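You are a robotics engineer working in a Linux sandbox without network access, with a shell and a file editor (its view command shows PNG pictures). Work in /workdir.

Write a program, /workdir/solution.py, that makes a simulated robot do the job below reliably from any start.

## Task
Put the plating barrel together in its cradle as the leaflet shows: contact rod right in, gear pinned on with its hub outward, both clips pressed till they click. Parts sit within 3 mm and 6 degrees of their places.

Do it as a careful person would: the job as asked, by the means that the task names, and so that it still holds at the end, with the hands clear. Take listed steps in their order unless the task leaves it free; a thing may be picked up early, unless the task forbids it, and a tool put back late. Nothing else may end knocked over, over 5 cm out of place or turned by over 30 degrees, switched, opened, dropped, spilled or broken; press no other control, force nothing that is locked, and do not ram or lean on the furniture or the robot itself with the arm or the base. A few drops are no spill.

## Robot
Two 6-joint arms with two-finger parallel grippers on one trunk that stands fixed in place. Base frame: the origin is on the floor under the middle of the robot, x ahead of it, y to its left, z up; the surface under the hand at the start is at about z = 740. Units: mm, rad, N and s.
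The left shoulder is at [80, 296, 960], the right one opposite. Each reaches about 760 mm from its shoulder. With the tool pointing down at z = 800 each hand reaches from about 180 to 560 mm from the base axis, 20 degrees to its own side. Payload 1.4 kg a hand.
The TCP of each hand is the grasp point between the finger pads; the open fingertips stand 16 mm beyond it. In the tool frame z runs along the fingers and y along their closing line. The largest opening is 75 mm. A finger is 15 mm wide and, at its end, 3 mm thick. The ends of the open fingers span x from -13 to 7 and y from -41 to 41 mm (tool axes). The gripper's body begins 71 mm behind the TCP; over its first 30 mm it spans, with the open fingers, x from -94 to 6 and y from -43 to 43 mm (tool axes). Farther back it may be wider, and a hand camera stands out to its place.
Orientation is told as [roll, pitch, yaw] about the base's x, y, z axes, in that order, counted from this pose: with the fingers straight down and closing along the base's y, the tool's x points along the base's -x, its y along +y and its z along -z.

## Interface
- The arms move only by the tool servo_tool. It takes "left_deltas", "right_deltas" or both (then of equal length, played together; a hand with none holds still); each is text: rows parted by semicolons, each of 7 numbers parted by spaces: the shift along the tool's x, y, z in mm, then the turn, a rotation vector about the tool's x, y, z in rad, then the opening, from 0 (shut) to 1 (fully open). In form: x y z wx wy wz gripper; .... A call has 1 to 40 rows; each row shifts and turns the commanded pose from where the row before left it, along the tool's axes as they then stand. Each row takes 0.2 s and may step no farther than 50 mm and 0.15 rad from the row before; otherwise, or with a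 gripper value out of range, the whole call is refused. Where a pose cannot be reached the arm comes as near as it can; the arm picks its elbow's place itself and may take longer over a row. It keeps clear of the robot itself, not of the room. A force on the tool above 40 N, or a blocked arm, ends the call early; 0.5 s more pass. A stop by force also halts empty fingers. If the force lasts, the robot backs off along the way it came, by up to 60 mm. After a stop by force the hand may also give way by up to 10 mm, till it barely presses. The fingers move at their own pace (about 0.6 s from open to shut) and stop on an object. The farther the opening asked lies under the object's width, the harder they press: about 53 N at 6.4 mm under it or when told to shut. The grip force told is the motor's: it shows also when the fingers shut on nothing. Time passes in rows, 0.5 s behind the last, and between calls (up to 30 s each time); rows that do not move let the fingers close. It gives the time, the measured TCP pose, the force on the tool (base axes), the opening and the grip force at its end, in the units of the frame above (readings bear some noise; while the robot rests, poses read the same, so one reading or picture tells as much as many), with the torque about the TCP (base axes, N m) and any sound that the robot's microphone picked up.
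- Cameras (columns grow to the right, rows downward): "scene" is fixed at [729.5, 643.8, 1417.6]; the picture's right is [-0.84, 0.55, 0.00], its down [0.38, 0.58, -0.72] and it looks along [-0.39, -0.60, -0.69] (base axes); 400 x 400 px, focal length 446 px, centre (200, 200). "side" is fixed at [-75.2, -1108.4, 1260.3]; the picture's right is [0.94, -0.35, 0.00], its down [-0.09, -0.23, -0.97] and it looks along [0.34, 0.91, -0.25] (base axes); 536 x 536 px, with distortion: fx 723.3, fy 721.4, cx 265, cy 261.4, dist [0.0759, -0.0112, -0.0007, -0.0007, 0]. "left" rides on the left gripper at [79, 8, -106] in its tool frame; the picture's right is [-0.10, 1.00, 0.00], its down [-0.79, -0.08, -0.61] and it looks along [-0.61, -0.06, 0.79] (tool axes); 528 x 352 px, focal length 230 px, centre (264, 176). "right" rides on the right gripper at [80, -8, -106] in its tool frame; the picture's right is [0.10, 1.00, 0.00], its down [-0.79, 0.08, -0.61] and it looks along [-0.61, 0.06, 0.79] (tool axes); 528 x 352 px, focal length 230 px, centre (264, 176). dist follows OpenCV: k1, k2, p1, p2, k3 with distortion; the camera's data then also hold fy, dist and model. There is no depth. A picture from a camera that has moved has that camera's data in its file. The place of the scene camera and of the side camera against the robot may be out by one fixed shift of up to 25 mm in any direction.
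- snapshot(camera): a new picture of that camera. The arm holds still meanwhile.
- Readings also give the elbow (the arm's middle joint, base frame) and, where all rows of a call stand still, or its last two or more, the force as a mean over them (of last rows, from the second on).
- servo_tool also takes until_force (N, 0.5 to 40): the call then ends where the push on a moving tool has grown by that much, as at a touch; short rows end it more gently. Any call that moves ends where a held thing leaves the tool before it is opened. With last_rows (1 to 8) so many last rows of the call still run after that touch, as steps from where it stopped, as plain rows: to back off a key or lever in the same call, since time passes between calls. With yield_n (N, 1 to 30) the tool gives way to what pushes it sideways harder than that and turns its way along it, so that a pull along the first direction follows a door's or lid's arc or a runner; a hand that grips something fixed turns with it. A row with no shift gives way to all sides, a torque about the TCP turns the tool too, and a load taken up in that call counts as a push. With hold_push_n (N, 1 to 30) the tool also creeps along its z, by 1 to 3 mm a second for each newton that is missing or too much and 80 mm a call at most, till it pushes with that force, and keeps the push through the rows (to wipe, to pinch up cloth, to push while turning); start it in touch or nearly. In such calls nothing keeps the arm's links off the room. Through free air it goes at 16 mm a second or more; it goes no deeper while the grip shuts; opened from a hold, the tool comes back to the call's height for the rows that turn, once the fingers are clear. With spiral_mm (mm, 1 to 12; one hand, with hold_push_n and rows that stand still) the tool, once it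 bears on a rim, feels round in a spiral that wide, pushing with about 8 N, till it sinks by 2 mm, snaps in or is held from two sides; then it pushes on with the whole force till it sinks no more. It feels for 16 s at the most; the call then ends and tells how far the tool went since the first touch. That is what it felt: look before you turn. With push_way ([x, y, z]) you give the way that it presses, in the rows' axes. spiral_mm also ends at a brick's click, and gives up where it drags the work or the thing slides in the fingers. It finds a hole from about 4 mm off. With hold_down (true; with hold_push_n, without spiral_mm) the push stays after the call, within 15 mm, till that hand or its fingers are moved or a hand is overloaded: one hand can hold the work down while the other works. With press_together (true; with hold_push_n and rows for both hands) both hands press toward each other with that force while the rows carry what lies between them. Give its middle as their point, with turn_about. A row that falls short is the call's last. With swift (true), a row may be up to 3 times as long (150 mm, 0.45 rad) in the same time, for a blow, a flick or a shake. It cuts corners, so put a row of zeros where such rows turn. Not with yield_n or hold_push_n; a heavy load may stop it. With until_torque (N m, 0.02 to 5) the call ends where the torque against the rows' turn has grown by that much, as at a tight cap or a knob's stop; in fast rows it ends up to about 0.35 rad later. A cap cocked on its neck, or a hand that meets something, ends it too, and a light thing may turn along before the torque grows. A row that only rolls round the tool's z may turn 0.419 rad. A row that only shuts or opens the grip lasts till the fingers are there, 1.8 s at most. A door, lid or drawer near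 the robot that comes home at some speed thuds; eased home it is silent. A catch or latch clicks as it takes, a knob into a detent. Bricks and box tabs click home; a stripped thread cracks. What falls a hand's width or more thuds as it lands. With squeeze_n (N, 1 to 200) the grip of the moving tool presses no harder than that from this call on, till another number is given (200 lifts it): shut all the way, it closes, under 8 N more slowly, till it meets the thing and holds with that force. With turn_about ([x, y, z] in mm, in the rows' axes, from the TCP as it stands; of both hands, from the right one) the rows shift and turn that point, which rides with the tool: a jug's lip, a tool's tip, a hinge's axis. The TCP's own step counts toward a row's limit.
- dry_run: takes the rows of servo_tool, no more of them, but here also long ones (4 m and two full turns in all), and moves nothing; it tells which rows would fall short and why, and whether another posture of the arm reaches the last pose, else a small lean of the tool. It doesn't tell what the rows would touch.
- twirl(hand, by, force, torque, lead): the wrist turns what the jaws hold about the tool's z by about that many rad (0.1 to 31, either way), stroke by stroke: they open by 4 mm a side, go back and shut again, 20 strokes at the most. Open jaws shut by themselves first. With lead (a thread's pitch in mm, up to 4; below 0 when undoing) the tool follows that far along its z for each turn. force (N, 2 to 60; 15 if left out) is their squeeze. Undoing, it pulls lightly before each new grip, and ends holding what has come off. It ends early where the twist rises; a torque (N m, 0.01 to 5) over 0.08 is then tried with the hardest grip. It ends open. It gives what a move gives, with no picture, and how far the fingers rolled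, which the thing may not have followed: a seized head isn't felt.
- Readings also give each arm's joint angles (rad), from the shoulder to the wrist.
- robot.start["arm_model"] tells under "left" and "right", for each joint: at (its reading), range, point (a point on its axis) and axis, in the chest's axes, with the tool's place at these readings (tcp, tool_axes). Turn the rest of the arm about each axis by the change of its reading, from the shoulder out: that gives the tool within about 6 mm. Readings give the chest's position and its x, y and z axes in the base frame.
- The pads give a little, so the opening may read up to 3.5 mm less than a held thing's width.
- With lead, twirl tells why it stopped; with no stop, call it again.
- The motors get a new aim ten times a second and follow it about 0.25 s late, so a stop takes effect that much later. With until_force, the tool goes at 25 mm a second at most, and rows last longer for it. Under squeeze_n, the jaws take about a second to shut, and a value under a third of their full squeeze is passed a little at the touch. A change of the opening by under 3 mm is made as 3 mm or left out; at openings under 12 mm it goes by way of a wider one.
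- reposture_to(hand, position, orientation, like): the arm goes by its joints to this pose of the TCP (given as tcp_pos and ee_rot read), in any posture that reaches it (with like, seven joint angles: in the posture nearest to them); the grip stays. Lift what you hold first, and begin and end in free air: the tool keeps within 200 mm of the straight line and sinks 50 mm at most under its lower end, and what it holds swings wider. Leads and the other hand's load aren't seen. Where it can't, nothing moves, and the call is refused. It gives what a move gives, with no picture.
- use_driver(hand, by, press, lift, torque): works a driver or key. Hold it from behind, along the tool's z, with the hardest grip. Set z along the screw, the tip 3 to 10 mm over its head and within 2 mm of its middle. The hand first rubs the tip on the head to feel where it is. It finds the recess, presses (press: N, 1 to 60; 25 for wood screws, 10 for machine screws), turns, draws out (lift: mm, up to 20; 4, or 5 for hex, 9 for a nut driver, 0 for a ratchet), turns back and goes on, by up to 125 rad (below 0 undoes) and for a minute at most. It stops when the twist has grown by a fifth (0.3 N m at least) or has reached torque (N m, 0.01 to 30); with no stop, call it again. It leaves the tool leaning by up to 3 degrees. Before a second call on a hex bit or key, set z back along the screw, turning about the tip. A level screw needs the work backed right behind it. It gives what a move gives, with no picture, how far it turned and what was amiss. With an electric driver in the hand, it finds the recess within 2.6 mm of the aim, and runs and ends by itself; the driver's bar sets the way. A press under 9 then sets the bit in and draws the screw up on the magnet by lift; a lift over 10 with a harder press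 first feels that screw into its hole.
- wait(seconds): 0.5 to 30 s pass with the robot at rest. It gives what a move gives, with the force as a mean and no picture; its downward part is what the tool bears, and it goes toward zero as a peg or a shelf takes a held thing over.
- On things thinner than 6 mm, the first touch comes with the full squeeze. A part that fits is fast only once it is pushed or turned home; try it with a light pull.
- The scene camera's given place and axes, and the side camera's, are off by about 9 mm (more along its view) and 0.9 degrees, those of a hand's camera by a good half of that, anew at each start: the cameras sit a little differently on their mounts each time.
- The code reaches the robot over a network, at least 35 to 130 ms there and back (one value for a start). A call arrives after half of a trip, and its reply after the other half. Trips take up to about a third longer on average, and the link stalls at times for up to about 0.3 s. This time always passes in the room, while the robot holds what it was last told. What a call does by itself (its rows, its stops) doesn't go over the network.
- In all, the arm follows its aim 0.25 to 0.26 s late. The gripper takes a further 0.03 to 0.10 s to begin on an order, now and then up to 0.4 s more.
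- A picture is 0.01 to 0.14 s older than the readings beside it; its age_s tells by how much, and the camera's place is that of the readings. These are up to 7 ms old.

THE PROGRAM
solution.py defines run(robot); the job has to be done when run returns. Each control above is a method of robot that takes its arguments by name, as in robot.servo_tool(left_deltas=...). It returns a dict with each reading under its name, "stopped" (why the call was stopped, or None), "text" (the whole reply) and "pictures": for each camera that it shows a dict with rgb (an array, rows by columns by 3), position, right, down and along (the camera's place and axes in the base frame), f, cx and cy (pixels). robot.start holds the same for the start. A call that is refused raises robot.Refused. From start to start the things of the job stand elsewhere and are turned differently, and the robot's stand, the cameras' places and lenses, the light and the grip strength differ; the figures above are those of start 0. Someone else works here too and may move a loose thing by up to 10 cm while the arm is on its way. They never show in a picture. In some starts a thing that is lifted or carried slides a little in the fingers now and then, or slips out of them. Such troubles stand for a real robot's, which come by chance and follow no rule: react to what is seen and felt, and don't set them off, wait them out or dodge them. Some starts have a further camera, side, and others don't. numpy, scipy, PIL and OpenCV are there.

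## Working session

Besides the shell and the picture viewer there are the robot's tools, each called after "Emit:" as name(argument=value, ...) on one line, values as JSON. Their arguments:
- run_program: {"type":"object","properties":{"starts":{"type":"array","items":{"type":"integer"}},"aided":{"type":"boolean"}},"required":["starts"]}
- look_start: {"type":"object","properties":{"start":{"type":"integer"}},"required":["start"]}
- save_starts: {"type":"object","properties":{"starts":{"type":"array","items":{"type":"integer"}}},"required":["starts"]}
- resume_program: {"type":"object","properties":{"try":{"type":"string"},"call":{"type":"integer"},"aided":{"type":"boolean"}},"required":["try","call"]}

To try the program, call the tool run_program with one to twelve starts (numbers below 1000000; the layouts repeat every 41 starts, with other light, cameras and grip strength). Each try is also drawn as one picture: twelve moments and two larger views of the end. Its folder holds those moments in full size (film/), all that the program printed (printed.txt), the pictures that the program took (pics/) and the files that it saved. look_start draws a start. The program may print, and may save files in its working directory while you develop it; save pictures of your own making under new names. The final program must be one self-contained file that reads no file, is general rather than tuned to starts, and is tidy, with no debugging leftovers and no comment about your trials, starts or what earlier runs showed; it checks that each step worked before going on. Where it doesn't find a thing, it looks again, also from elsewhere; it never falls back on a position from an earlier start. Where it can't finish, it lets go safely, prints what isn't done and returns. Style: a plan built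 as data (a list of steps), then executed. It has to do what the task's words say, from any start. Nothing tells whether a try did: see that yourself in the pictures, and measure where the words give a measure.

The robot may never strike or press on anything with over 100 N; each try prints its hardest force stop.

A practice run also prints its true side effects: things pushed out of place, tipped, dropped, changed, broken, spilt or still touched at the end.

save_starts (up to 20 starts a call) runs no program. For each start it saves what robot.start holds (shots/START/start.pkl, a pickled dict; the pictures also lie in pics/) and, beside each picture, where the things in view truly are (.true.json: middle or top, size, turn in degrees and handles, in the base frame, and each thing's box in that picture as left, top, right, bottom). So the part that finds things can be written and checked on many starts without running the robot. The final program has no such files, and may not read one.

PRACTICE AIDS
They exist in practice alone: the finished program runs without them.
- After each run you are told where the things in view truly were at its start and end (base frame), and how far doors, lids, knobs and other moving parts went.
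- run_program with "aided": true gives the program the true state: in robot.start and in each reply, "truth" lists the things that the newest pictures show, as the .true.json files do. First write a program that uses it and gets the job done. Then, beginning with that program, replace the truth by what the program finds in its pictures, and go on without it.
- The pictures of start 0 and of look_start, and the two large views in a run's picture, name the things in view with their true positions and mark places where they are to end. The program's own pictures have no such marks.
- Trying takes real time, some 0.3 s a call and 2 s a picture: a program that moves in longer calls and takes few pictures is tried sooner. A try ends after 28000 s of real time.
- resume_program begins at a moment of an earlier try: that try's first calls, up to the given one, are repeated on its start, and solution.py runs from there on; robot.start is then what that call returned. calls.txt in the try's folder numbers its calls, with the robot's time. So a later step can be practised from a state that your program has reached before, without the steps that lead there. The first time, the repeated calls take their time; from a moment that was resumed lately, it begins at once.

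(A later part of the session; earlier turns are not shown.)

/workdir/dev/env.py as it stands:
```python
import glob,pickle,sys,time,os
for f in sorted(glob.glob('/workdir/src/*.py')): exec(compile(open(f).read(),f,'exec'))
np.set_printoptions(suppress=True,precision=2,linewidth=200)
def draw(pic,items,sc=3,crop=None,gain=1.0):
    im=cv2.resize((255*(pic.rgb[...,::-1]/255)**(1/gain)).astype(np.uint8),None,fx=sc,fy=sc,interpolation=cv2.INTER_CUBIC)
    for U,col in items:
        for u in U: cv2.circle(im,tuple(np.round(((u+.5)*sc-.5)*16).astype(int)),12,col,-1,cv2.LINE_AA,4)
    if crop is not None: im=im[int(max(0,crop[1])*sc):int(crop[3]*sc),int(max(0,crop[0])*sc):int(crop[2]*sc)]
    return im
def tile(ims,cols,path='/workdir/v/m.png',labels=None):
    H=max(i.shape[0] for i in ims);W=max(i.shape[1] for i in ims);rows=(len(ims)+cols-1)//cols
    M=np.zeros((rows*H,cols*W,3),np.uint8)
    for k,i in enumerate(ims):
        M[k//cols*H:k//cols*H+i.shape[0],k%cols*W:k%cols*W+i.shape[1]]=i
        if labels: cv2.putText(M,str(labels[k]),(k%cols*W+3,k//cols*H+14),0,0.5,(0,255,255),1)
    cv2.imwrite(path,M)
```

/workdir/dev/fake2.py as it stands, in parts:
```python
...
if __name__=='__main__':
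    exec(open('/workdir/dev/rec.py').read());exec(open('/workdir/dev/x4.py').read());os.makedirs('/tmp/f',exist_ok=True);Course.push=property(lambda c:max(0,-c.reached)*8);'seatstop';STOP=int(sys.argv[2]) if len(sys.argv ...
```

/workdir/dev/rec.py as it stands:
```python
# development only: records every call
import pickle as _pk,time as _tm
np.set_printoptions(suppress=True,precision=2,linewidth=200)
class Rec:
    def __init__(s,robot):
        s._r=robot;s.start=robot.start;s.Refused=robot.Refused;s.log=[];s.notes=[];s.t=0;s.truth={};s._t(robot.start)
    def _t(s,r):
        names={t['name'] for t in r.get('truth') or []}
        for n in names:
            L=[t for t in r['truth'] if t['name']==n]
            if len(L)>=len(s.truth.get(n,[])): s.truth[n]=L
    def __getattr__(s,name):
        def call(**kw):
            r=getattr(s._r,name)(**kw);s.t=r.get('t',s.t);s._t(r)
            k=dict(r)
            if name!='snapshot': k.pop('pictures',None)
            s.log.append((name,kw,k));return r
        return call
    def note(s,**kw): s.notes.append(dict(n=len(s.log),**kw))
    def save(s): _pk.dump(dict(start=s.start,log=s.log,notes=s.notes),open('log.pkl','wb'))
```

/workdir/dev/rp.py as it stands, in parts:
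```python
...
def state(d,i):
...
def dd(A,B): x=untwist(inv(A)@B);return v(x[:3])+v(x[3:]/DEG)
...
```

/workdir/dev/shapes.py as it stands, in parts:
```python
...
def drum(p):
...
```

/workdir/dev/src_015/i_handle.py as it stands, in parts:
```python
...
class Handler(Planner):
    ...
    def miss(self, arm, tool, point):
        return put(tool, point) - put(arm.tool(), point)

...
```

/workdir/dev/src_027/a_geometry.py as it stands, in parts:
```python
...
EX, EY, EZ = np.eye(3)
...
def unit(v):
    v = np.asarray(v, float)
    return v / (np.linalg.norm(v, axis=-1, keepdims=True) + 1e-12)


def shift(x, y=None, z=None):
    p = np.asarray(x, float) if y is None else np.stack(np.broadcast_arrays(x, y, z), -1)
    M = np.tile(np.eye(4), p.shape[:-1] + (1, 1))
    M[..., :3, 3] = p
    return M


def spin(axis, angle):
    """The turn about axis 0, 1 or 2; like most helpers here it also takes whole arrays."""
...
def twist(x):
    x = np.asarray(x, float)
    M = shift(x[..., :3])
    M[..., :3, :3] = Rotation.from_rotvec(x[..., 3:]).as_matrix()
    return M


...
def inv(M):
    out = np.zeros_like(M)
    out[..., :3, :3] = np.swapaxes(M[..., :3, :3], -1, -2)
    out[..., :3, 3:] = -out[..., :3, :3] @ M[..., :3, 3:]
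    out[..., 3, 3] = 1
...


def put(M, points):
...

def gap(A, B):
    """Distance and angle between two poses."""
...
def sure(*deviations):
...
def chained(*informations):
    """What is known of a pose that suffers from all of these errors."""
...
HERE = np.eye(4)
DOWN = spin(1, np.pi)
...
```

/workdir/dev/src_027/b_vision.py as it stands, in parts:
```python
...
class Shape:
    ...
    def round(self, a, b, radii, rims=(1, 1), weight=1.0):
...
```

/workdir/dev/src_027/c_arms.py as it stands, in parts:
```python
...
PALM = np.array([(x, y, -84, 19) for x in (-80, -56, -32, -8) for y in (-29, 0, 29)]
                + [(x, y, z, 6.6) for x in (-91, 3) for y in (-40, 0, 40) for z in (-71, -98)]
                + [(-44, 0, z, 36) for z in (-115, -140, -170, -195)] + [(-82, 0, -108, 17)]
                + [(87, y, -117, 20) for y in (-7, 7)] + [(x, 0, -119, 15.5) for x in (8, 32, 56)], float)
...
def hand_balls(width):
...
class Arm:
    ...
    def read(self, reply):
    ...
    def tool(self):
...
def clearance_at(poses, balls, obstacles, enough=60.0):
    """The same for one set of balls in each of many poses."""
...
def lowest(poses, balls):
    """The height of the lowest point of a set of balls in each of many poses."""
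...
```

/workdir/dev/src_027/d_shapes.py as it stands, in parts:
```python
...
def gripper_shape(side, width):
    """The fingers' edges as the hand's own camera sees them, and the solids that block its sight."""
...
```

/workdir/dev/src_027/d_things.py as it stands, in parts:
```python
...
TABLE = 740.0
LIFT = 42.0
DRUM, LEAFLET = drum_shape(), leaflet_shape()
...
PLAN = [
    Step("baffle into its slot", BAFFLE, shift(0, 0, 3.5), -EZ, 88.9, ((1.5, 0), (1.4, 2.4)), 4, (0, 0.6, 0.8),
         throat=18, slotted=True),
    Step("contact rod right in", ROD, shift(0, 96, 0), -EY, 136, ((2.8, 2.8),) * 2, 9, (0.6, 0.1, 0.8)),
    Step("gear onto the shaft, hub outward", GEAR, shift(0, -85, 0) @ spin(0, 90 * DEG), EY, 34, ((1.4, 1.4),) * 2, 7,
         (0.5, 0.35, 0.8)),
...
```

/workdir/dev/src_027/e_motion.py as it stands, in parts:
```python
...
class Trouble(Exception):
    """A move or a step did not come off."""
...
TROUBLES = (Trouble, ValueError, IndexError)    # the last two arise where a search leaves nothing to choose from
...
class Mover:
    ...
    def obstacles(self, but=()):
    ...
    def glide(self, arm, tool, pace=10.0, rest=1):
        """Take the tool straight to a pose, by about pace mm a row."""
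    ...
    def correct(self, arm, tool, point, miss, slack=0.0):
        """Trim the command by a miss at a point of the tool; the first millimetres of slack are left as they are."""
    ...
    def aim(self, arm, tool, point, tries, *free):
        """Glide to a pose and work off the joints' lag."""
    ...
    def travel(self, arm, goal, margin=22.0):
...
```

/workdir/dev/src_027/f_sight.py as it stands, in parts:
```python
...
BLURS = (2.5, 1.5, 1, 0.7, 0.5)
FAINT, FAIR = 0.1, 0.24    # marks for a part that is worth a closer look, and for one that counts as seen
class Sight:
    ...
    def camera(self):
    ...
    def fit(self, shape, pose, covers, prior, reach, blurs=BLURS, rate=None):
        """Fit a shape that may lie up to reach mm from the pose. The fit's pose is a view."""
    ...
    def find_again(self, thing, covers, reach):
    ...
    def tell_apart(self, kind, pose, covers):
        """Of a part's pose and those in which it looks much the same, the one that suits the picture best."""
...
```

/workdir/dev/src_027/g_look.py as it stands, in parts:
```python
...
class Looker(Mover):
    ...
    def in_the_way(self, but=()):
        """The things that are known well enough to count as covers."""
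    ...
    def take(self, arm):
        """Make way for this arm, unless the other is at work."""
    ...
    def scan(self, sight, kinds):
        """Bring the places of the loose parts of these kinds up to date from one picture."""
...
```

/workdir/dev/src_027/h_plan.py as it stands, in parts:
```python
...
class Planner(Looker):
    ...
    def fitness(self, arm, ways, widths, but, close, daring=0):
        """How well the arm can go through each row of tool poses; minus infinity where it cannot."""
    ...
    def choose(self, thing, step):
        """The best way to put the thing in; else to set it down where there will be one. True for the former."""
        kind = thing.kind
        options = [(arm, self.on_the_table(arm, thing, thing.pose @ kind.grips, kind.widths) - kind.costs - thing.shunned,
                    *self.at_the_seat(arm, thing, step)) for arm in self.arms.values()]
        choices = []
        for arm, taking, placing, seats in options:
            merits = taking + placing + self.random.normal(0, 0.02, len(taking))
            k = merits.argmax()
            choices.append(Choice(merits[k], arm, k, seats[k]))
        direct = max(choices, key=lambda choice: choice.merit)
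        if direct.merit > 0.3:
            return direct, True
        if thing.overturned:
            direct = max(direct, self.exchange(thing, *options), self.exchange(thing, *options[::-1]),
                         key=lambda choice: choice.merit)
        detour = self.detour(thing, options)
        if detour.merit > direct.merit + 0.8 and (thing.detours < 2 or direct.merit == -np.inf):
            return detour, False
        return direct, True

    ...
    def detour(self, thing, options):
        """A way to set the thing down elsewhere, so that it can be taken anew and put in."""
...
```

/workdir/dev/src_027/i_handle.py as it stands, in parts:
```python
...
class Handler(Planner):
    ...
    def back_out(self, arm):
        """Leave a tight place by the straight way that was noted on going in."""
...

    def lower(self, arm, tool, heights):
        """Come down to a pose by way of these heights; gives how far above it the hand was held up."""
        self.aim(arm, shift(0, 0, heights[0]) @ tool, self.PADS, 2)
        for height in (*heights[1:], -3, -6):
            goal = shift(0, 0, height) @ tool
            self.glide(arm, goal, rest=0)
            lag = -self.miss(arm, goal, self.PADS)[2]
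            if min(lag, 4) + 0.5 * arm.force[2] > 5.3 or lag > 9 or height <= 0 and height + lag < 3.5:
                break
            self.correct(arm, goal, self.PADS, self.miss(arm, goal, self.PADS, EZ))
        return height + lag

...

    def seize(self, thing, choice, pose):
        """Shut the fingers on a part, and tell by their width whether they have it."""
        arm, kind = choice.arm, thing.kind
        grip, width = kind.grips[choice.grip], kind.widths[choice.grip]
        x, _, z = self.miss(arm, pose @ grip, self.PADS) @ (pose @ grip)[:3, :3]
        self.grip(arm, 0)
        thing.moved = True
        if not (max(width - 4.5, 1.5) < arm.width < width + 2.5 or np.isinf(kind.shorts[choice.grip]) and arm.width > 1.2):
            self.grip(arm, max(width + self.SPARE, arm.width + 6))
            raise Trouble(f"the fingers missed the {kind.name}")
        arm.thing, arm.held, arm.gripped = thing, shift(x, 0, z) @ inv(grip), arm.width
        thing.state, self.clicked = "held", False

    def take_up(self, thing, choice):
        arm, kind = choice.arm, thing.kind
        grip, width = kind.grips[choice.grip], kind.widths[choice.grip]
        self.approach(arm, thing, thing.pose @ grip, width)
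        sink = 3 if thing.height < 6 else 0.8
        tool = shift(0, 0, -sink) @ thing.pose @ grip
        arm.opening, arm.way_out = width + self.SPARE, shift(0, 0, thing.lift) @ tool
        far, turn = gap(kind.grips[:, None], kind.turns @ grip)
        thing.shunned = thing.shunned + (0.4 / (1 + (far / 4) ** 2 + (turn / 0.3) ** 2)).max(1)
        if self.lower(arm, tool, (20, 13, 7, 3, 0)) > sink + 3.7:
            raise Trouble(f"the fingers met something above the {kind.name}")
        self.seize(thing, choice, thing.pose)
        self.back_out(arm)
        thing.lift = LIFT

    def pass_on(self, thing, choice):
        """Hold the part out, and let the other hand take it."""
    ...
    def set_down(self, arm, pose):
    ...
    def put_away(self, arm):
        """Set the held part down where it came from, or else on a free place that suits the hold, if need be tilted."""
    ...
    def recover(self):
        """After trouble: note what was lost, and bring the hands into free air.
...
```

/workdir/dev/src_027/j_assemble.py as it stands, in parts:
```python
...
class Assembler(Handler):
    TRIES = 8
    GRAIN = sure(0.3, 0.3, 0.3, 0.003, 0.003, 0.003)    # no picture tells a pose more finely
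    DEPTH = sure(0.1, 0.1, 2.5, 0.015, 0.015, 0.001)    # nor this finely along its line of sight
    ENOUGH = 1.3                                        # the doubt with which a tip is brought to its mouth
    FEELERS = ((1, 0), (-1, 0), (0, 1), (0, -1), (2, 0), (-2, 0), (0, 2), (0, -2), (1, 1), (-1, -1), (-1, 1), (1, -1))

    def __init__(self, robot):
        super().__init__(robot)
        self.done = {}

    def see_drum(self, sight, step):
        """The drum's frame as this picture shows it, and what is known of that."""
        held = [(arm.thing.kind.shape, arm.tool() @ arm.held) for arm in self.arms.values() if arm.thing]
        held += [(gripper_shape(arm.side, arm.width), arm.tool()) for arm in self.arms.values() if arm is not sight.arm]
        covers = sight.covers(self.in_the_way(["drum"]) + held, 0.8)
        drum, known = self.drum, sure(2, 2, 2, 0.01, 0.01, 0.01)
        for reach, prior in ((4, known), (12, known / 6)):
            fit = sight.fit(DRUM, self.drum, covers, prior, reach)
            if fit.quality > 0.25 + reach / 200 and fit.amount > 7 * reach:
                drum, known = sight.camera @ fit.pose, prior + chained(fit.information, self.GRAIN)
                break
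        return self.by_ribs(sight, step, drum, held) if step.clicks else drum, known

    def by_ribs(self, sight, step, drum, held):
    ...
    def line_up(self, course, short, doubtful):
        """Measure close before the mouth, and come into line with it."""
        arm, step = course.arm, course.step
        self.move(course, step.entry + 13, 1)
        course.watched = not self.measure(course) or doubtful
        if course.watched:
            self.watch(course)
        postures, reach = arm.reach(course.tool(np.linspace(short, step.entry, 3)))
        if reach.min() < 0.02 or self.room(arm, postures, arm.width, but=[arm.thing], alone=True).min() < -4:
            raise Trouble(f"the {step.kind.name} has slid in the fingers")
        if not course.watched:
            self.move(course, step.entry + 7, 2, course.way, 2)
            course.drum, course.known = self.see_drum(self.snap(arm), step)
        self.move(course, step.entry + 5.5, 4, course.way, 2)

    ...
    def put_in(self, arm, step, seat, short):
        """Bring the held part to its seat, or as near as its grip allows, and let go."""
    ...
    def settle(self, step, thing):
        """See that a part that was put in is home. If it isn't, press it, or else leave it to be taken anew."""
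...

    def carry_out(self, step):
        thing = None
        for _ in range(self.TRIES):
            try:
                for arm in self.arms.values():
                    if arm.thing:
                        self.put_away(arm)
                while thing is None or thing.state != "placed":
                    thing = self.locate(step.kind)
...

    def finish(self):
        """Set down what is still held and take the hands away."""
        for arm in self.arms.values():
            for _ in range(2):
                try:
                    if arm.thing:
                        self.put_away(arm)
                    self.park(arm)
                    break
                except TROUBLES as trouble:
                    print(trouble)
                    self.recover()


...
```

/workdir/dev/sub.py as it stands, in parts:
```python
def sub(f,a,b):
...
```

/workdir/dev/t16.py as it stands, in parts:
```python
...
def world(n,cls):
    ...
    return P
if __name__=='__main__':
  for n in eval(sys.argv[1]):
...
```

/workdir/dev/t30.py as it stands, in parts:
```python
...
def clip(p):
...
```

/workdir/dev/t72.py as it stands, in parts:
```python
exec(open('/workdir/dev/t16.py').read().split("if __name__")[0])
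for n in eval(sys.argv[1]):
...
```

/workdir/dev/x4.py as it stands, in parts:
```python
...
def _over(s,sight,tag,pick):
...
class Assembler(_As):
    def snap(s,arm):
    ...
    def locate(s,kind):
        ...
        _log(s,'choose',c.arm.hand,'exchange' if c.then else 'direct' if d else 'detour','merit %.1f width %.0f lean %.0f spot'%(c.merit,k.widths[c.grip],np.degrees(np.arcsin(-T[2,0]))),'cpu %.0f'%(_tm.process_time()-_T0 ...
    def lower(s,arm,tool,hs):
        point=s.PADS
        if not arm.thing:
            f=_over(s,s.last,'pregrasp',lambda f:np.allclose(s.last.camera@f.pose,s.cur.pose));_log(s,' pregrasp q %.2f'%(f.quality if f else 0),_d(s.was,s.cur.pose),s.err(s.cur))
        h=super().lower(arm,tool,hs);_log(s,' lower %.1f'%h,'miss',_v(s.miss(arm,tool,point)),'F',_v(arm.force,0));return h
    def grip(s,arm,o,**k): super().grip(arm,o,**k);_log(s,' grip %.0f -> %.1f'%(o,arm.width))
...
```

```bash
cd /workdir; export OMP_NUM_THREADS=1; cat > /tmp/h.py <<'EOF'
exec(open('/workdir/dev/rp.py').read())
for d,ids in (('027_start143',(308,310,312,314,316)),('026_start38',(188,190,193,195,198,244))):
    for i in ids:
        A,g=state(d,i)
        held = [(arm.thing.kind.shape, arm.tool() @ arm.held) for arm in A.arms.values() if arm.thing]
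        held += [(gripper_shape(arm.side, arm.width), arm.tool()) for arm in A.arms.values() if arm is not g.arm]
        covers = g.covers(A.in_the_way(["drum"]) + held, 0.8)
        t0=time.time()
        prior=sure(6,6,6,.07,.07,.07)
        f=g.fit(DRUM,A.drum@shift(0,0,6),covers,prior,12,(6,6,4,4,*BLURS));o='%.2f/%.0f %s %.1fs'%(f.quality,f.amount,dd(A.drum,g.camera@f.pose),time.time()-t0);t0=time.time()
        fs=[g.fit(DRUM,A.drum@shift(0,0,7)@twist([0,0,0,a,b,0]),covers,prior,9,(4,4,*BLURS)) for a,b in((.09,0),(-.09,0),(0,.1),(0,-.1))];f=max(fs,key=lambda f:f.quality)
        print(d,i,o,'| %.2f/%.0f %s %.1fs'%(f.quality,f.amount,dd(A.drum,g.camera@f.pose),time.time()-t0))
EOF
python /tmp/h.py
```

```text
027_start143 308 0.57/74 [5.3 3.0 7.9][-6.2 -0.2 2.5] 0.5s | 0.57/74 [5.4 3.0 7.8][-6.3 -0.2 2.5] 0.9s
027_start143 310 0.55/250 [2.7 0.8 7.8][-6.5 -0.3 2.5] 0.7s | 0.55/250 [2.7 0.8 7.8][-6.5 -0.3 2.5] 1.3s
027_start143 312 0.54/218 [4.3 3.4 8.0][-6.3 -0.3 2.7] 0.6s | 0.53/218 [4.3 3.4 8.0][-6.3 -0.3 2.7] 1.4s
027_start143 314 0.47/241 [3.1 1.7 8.0][-6.5 -0.0 2.7] 0.6s | 0.47/241 [3.0 1.7 8.0][-6.5 -0.0 2.7] 1.6s
027_start143 316 0.51/188 [2.8 1.9 9.2][-6.5 -0.5 2.6] 0.6s | 0.51/188 [2.8 1.8 9.2][-6.5 -0.5 2.6] 1.7s
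026_start38 188 0.18/245 [7.2 -7.1 8.8][-2.7 1.9 -2.9] 0.4s | 0.52/228 [5.0 -2.8 6.3][6.1 -0.2 -3.8] 1.1s
026_start38 190 0.49/245 [3.2 -1.3 7.2][6.2 -0.0 -3.6] 0.4s | 0.49/245 [3.2 -1.5 7.4][6.2 -0.1 -3.7] 1.6s
026_start38 193 0.43/267 [4.6 -4.4 7.3][6.3 -0.5 -3.9] 0.5s | 0.43/267 [4.6 -4.4 7.3][6.3 -0.5 -3.9] 1.2s
026_start38 195 0.60/153 [3.7 -1.1 7.3][6.5 -0.3 -3.5] 0.5s | 0.61/153 [3.7 -1.2 7.3][6.5 -0.3 -3.5] 1.2s
026_start38 198 0.44/273 [2.1 -3.1 7.7][6.3 -0.5 -3.7] 0.4s | 0.44/273 [2.1 -3.1 7.7][6.3 -0.5 -3.7] 1.2s
026_start38 244 0.20/222 [6.5 -3.4 6.6][0.7 -0.8 -3.8] 0.3s | 0.53/209 [6.3 -1.7 7.1][6.1 -0.2 -3.6] 1.1s
```

```bash
cd /workdir; export OMP_NUM_THREADS=1; cat > /tmp/e5.py <<'EOF'
exec(open('/workdir/dev/sub.py').read())
f='src/i_handle.py'
s=open('/workdir/'+f).read()
a=s.index('    def lower(self');b=s.index('    def seize(self')
s=s[:a]+'''    def lower(self, arm, tool, heights=(20, 13, 7, 3, 0), up=EZ):
        """Come down to a pose by way of these heights; gives how far above it the hand was held up."""
        self.aim(arm, shift(heights[0] * up) @ tool, self.PADS, 2)
        for height in (*heights[1:], -3, -6):
            goal = shift(height * up) @ tool
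            self.glide(arm, goal, rest=0)
            lag = -self.miss(arm, goal, self.PADS) @ up
            if min(lag, 4) + 0.5 * arm.force[2] > 5.3 or lag > 9 or height <= 0 and height + lag < 3.5:
                break
            self.correct(arm, goal, self.PADS, self.miss(arm, goal, self.PADS, up))
        return height + lag

    def rake(self, thing):
        """Draw a part that no hand can take well toward the open table with the shut fingertips."""
        merit, arm, (above, _, start, _, end, away) = max((self.stroke(arm, thing) for arm in self.arms.values()),
                                                          key=lambda stroke: stroke[0])
        thing.rakings += 1
        if merit == -np.inf:
            raise Trouble(f"no hand can reach the {thing.kind.name}")
        self.take(arm)
        arm.opening = 0
        self.travel(arm, arm.reach(above)[0])
        arm.way_out = above
        self.lower(arm, start, (26, 18, 11, 5, 0), -start[:3, 2])
        arm.way_out, thing.pose, thing.shunned = away, shift(0.5 * (end - start)[:3, 3] * [1, 1, 0]) @ thing.pose, 0.0
        self.glide(arm, end, 3)
        self.back_out(arm)

    def approach(self, arm, thing, tool, width):
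        """Bring the open hand over a tool pose at a part, and measure the part's pose once more from there."""
        kind, above = thing.kind, arm.reach(shift(0, 0, LIFT) @ tool)[0]
        self.take(arm)
        arm.opening = next((wide for wide in (75, 60, 45) if wide > width + self.SPARE
                            and self.room(arm, above[None], wide, but=[thing])[0] > 6), width + self.SPARE)
        self.travel(arm, above)
        sight = self.snap(arm)
        covers = sight.covers(self.in_the_way([thing]))
        for reach, least in ((6, 0.2), (13, FAIR)):
            mark, pose = sight.find_again(thing, covers, reach)
            pose = sight.tell_apart(kind, pose, covers)
            far, turn = gap(pose, thing.pose)
            if mark > least and far < reach + 2 and turn < 0.3:
                thing.pose = pose
                return
        thing.trust *= 0.5
        self.scan(sight, [kind])
        raise Trouble(f"the {kind.name} is not where it was")

'''+s[b:]
open('/workdir/'+f,'w').write(s)
sub(f,"self.lower(arm, tool, (20, 13, 7, 3, 0)) > sink","self.lower(arm, tool) > sink")
f='src/h_plan.py'
sub(f,"        if detour.merit > direct.merit + 0.8 and (thing.detours < 2 or direct.merit == -np.inf):","        if detour.merit > direct.merit + 0.8 + 0.4 * max(0, thing.detours - 1):")
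open('/workdir/'+f,'a').write('''
    def stroke(self, arm, thing):
        """The best way for the shut fingertips to draw a part out, rising lest it jam: merit, arm and six tool poses."""
        kind, fingers, tall = thing.kind, hand_balls(0)[len(PALM):], min(thing.height, 13)
        anchor = put(thing.pose, kind.anchor)
        homeward = unit((put(self.drum, (-60, 230 * np.sign(anchor[1] - self.drum[1, 3]), 0)) - anchor) * [1, 1, 0])

        def rate(figures):
            astray, back, height, azimuth, lean, roll = figures.T
            headings = spin(2, astray)[:, :3, :3] @ homeward
            starts = (shift(anchor - back[:, None] * headings) @ spin(2, azimuth) @ spin(1, -lean) @ spin(2, roll)
                      @ DOWN @ shift(0, 0, -16))
            starts[:, 2, 3] += TABLE + height - lowest(starts, fingers * [1, 1, 1, 0])
            run = (back[:, None] + 30) * headings + (tall - 2) * EZ
            ways = shift(run[:, None] * np.c_[[0, 0, 0, 0.5, 1, 1]]) @ starts[:, None] @ shift(0, 0, [-50, -22, 0, 0, 0, -40])
            merits = (np.cos(astray) - back / 80 - height / 15
                      + clearance_at(shift(30 * headings) @ thing.pose, kind.balls, self.obstacles([thing]), 12.0) / 15)
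            free = clearance_at(ways[:, 1:3].reshape(-1, 4, 4), fingers, [(kind.shape, thing.pose, 0)], 5.0).reshape(-1, 2).min(1) > 2
            merits[free] += self.fitness(arm, shift(0, 0, 2) @ ways[free], np.zeros(free.sum()), [thing], ["table"])
            return np.where(free, merits, -np.inf), ways

        low = np.array([-2.2, 10, 0.3 * tall - 2, -1.6, 0.2, -2.1])
        high = np.array([2.2, 12 + 0.6 * kind.size, 0.6 * tall - 2, 1.6, 1.15, 2.1])
        figures = self.random.uniform(low, high, (12000, 6))
        for spread in (0.08, 0.04, 0.02):
            best = figures[np.argsort(-rate(figures)[0])[:20]]
            figures = np.vstack([best, (best + self.random.normal(0, spread, (60, 20, 6)) * (high - low)).reshape(-1, 6)]).clip(low, high)
        merits, ways = rate(figures)
        return merits.max(), arm, ways[merits.argmax()]
''')
f='src/j_assemble.py'
s=open('/workdir/'+f).read()
a=s.index('        drum, known = self.drum, sure(2');b=s.index('        return self.by_ribs')
s=s[:a]+'''        drum, known = self.drum, sure(2, 2, 2, 0.01, 0.01, 0.01)
        for move, reach, prior, least in ((HERE, 4, known, 0.27), (HERE, 12, known / 6, 0.31),
                                          *((move, 10, known / 25, 0.36) for move in self.PERCHED)):
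            fit = sight.fit(DRUM, self.drum @ move, covers, prior, reach)
            if fit.quality > least and fit.amount > 7 * reach:
                drum, known = sight.camera @ fit.pose, prior + chained(fit.information, self.GRAIN)
                break
'''+s[b:]
a=s.index('    def carry_out(self');b=s.index('    def finish(self')
s=s[:a]+'''    def bring(self, step, thing):
        """Put a loose part in; or, where no grip suits that, bring it to a better place on the table."""
        choice, direct = self.choose(thing, step)
        if choice.merit == -np.inf or choice.merit < -2 - thing.rakings and thing.height < 35:
            self.rake(thing)
            return
        self.take_up(thing, choice)
        if choice.then:
            self.pass_on(thing, choice)
            choice = choice.then
        if direct:
            self.put_in(choice.arm, step, choice.goal, step.kind.shorts[choice.grip])
        else:
            thing.detours += 1
            self.set_down(choice.arm, choice.goal)
            thing.shunned = 0.0

    def carry_out(self, step):
        thing = None
        for _ in range(self.TRIES):
            try:
                for arm in self.arms.values():
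                    if arm.thing:
                        self.put_away(arm)
                if thing is None or thing.state != "placed":
                    thing = self.locate(step.kind)
                    self.bring(step, thing)
                if thing.state == "placed":
                    self.settle(step, thing)
                    self.done[step] = thing
                    return
            except TROUBLES as trouble:
                print(f"{step.name}: {trouble}")
                self.recover()
        raise Trouble(f"gave up on the {step.kind.name}")

'''+s[b:]
open('/workdir/'+f,'w').write(s)
sub(f,"    TRIES = 8\n","    TRIES = 14\n")
sub(f,"    FEELERS =","    PERCHED = shift(3, 0, 7.5) @ spin(0, [0.11, -0.11]) # how the drum sits when one end has caught on the cradle\n    FEELERS =")
sub(f,'''        postures, reach = arm.reach(course.tool(np.linspace(short, step.entry, 3)))
        if reach.min() < 0.02 or self.room(arm, postures, arm.width, but=[arm.thing], alone=True).min() < -4:
            raise Trouble(f"the {step.kind.name} has slid in the fingers")''','''        tools = course.tool(np.linspace(short, step.entry, 3))
        room = self.room(arm, arm.reach(self.drum @ inv(course.drum) @ tools)[0], arm.width, but=[arm.thing], alone=True)
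        if arm.reach(tools)[1].min() < 0.02 or room.min() < -4:
            raise Trouble(f"the {step.kind.name} cannot be put in as it sits in the fingers")''')
f='dev/x4.py'
sub(f,"    def lower(s,arm,tool,hs):","    def lower(s,arm,tool,*hs):")
sub(f,"        if not arm.thing:\n            f=_over(s,s.last,'pregrasp'","        if not arm.thing and len(hs)<2:\n            f=_over(s,s.last,'pregrasp'")
sub(f,"h=super().lower(arm,tool,hs)","h=super().lower(arm,tool,*hs)")
EOF
python /tmp/e5.py; cat > dev/t71.py <<'EOF'
exec(open('/workdir/dev/t16.py').read().split("if __name__")[0])
import resource
for n,at in eval(sys.argv[1]):
    P=world(n,Planner)
    for step,thing in list(zip(PLAN,P.things))[:3]: thing.pose=P.drum@step.seat;thing.state='placed'
    t=P.things[3]
    if at: t.pose=shift(put(P.drum,(*at,-61.6))-t.middle)@t.pose
    for a in P.arms.values():
        t0=time.time();m,_,w=P.stroke(a,t);ps,r=a.reach(w)
        print(n,put(inv(P.drum),t.middle),a.hand,'%.1f'%m,'room',P.room(a,ps,0,but=[t,'table'],alone=True).round(),'elbow %.2f'%ps[:,2].min(),'run',(w[4]-w[2])[:3,3].round(),'z',w[2][:3,2],'%.0fs'%(time.time()-t0),resource.getrusage(0).ru_maxrss//1024,flush=True)
EOF
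python dev/t71.py "[(20,0),(10,0),(28,0),(20,(83,-67)),(20,(0,-110)),(10,(80,0))]"
```

```text
20 [  42.  -115.   -61.6] left -inf room [-39. -40. -30. -30. -32. -26.] elbow -1.33 run [ -4. -47.  11.] z [ 0.02 -0.83 -0.56] 2s 137
20 [  42.  -115.   -61.6] right 2.0 room [14.  8.  5.  6.  4. 19.] elbow -0.64 run [ -3. -49.  11.] z [ 0.36  0.72 -0.59] 9s 142
10 [ 94.  -99.  -61.6] left -inf room [-23. -27. -25. -24. -22. -21.] elbow -1.33 run [-10. -46.  11.] z [ 0.02 -0.83 -0.56] 5s 142
10 [ 94.  -99.  -61.6] right 2.4 room [10.  9.  8. 11. 10. 22.] elbow -0.47 run [ -9. -53.  11.] z [ 0.54  0.62 -0.57] 6s 142
28 [ 255.  -242.   -61.6] left -inf room [-20. -19. -19. -17. -18. -16.] elbow -1.33 run [-39. -26.  11.] z [ 0.02 -0.83 -0.56] 1s 142
28 [ 255.  -242.   -61.6] right 2.3 room [ 8. 11. 13. 10. 15. 27.] elbow -0.67 run [-45. -37.  11.] z [ 0.88  0.09 -0.46] 3s 142
20 [ 83.  -67.  -61.6] left -inf room [-25. -22. -29. -34. -35. -39.] elbow -1.33 run [ -4. -47.  11.] z [ 0.02 -0.83 -0.56] 2s 142
20 [ 83.  -67.  -61.6] right -inf room [ 13.   0. -10. -20. -20. -12.] elbow -1.33 run [  1. -64.  11.] z [ 0.39 -0.61 -0.69] 3s 142
20 [   0.  -110.   -61.6] left 1.4 room [17.  5.  4.  6.  4. 13.] elbow -0.64 run [ 41. -27.  11.] z [ 0.81 -0.17 -0.57] 7s 142
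20 [   0.  -110.   -61.6] right 1.9 room [18. 14.  9.  8.  6. 14.] elbow 0.00 run [ 34. -31.  11.] z [ 0.71  0.1  -0.7 ] 11s 147
10 [ 80.    0.  -61.6] left -inf room [-11. -15. -22. -17. -15.  -9.] elbow -1.33 run [-42.  21.  11.] z [ 0.02 -0.83 -0.56] 7s 147
10 [ 80.    0.  -61.6] right -inf room [  3.  -9. -20.  -4.  10.  29.] elbow -1.33 run [-60.  22.  11.] z [ 0.39 -0.61 -0.69] 2s 147
```

```bash
cd /workdir; ls; wc -l src/*.py; ls runs | tail -20; cat dev/mk.sh; cat dev/sm.sh
```

```text
__pycache__
d5
d6
dev
pics
runs
shots
solution.py
src
start0
tab.py
v
   196 src/a_geometry.py
   259 src/b_vision.py
   141 src/c_arms.py
   142 src/d_shapes.py
   176 src/d_things.py
   179 src/e_motion.py
   157 src/f_sight.py
   294 src/g_look.py
   172 src/h_plan.py
   213 src/i_handle.py
   379 src/j_assemble.py
  2308 total
024_start71
024_start72
024_start73
025_start74
025_start75
025_start77
026_start37
026_start38
026_start39
026_start44
026_start51
026_start73
027_start102
027_start110
027_start133
027_start143
027_start50
027_start66
027_start69
027_start92
#!/bin/bash
# usage: mk.sh extra.py  -> dev build of solution.py
cd /workdir; cat src/*.py dev/rec.py "$@" > solution.py; python -m py_compile solution.py
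#!/bin/bash
# per-step summary of runs: sm.sh 020
cd /workdir/runs; for d in $1_*; do echo -n "${d#*start}: "; awk '/STEP/{if(s!="")printf "%s| ",o; s=$4; o=substr("brgpdcc",$4+1,1)" "} /advance False/{o=o"a"} /push False/{o=o"P"} / rub /{o=o"r"} / watch /{o=o"w"} /s press/{o=o"p"} /TROUBLE/{o=o"T"} /choose.*detour/{o=o"d"} /s rake$/{o=o"K"} END{printf "%s  %s\n",o,$2}' $d/trace.txt; done
```

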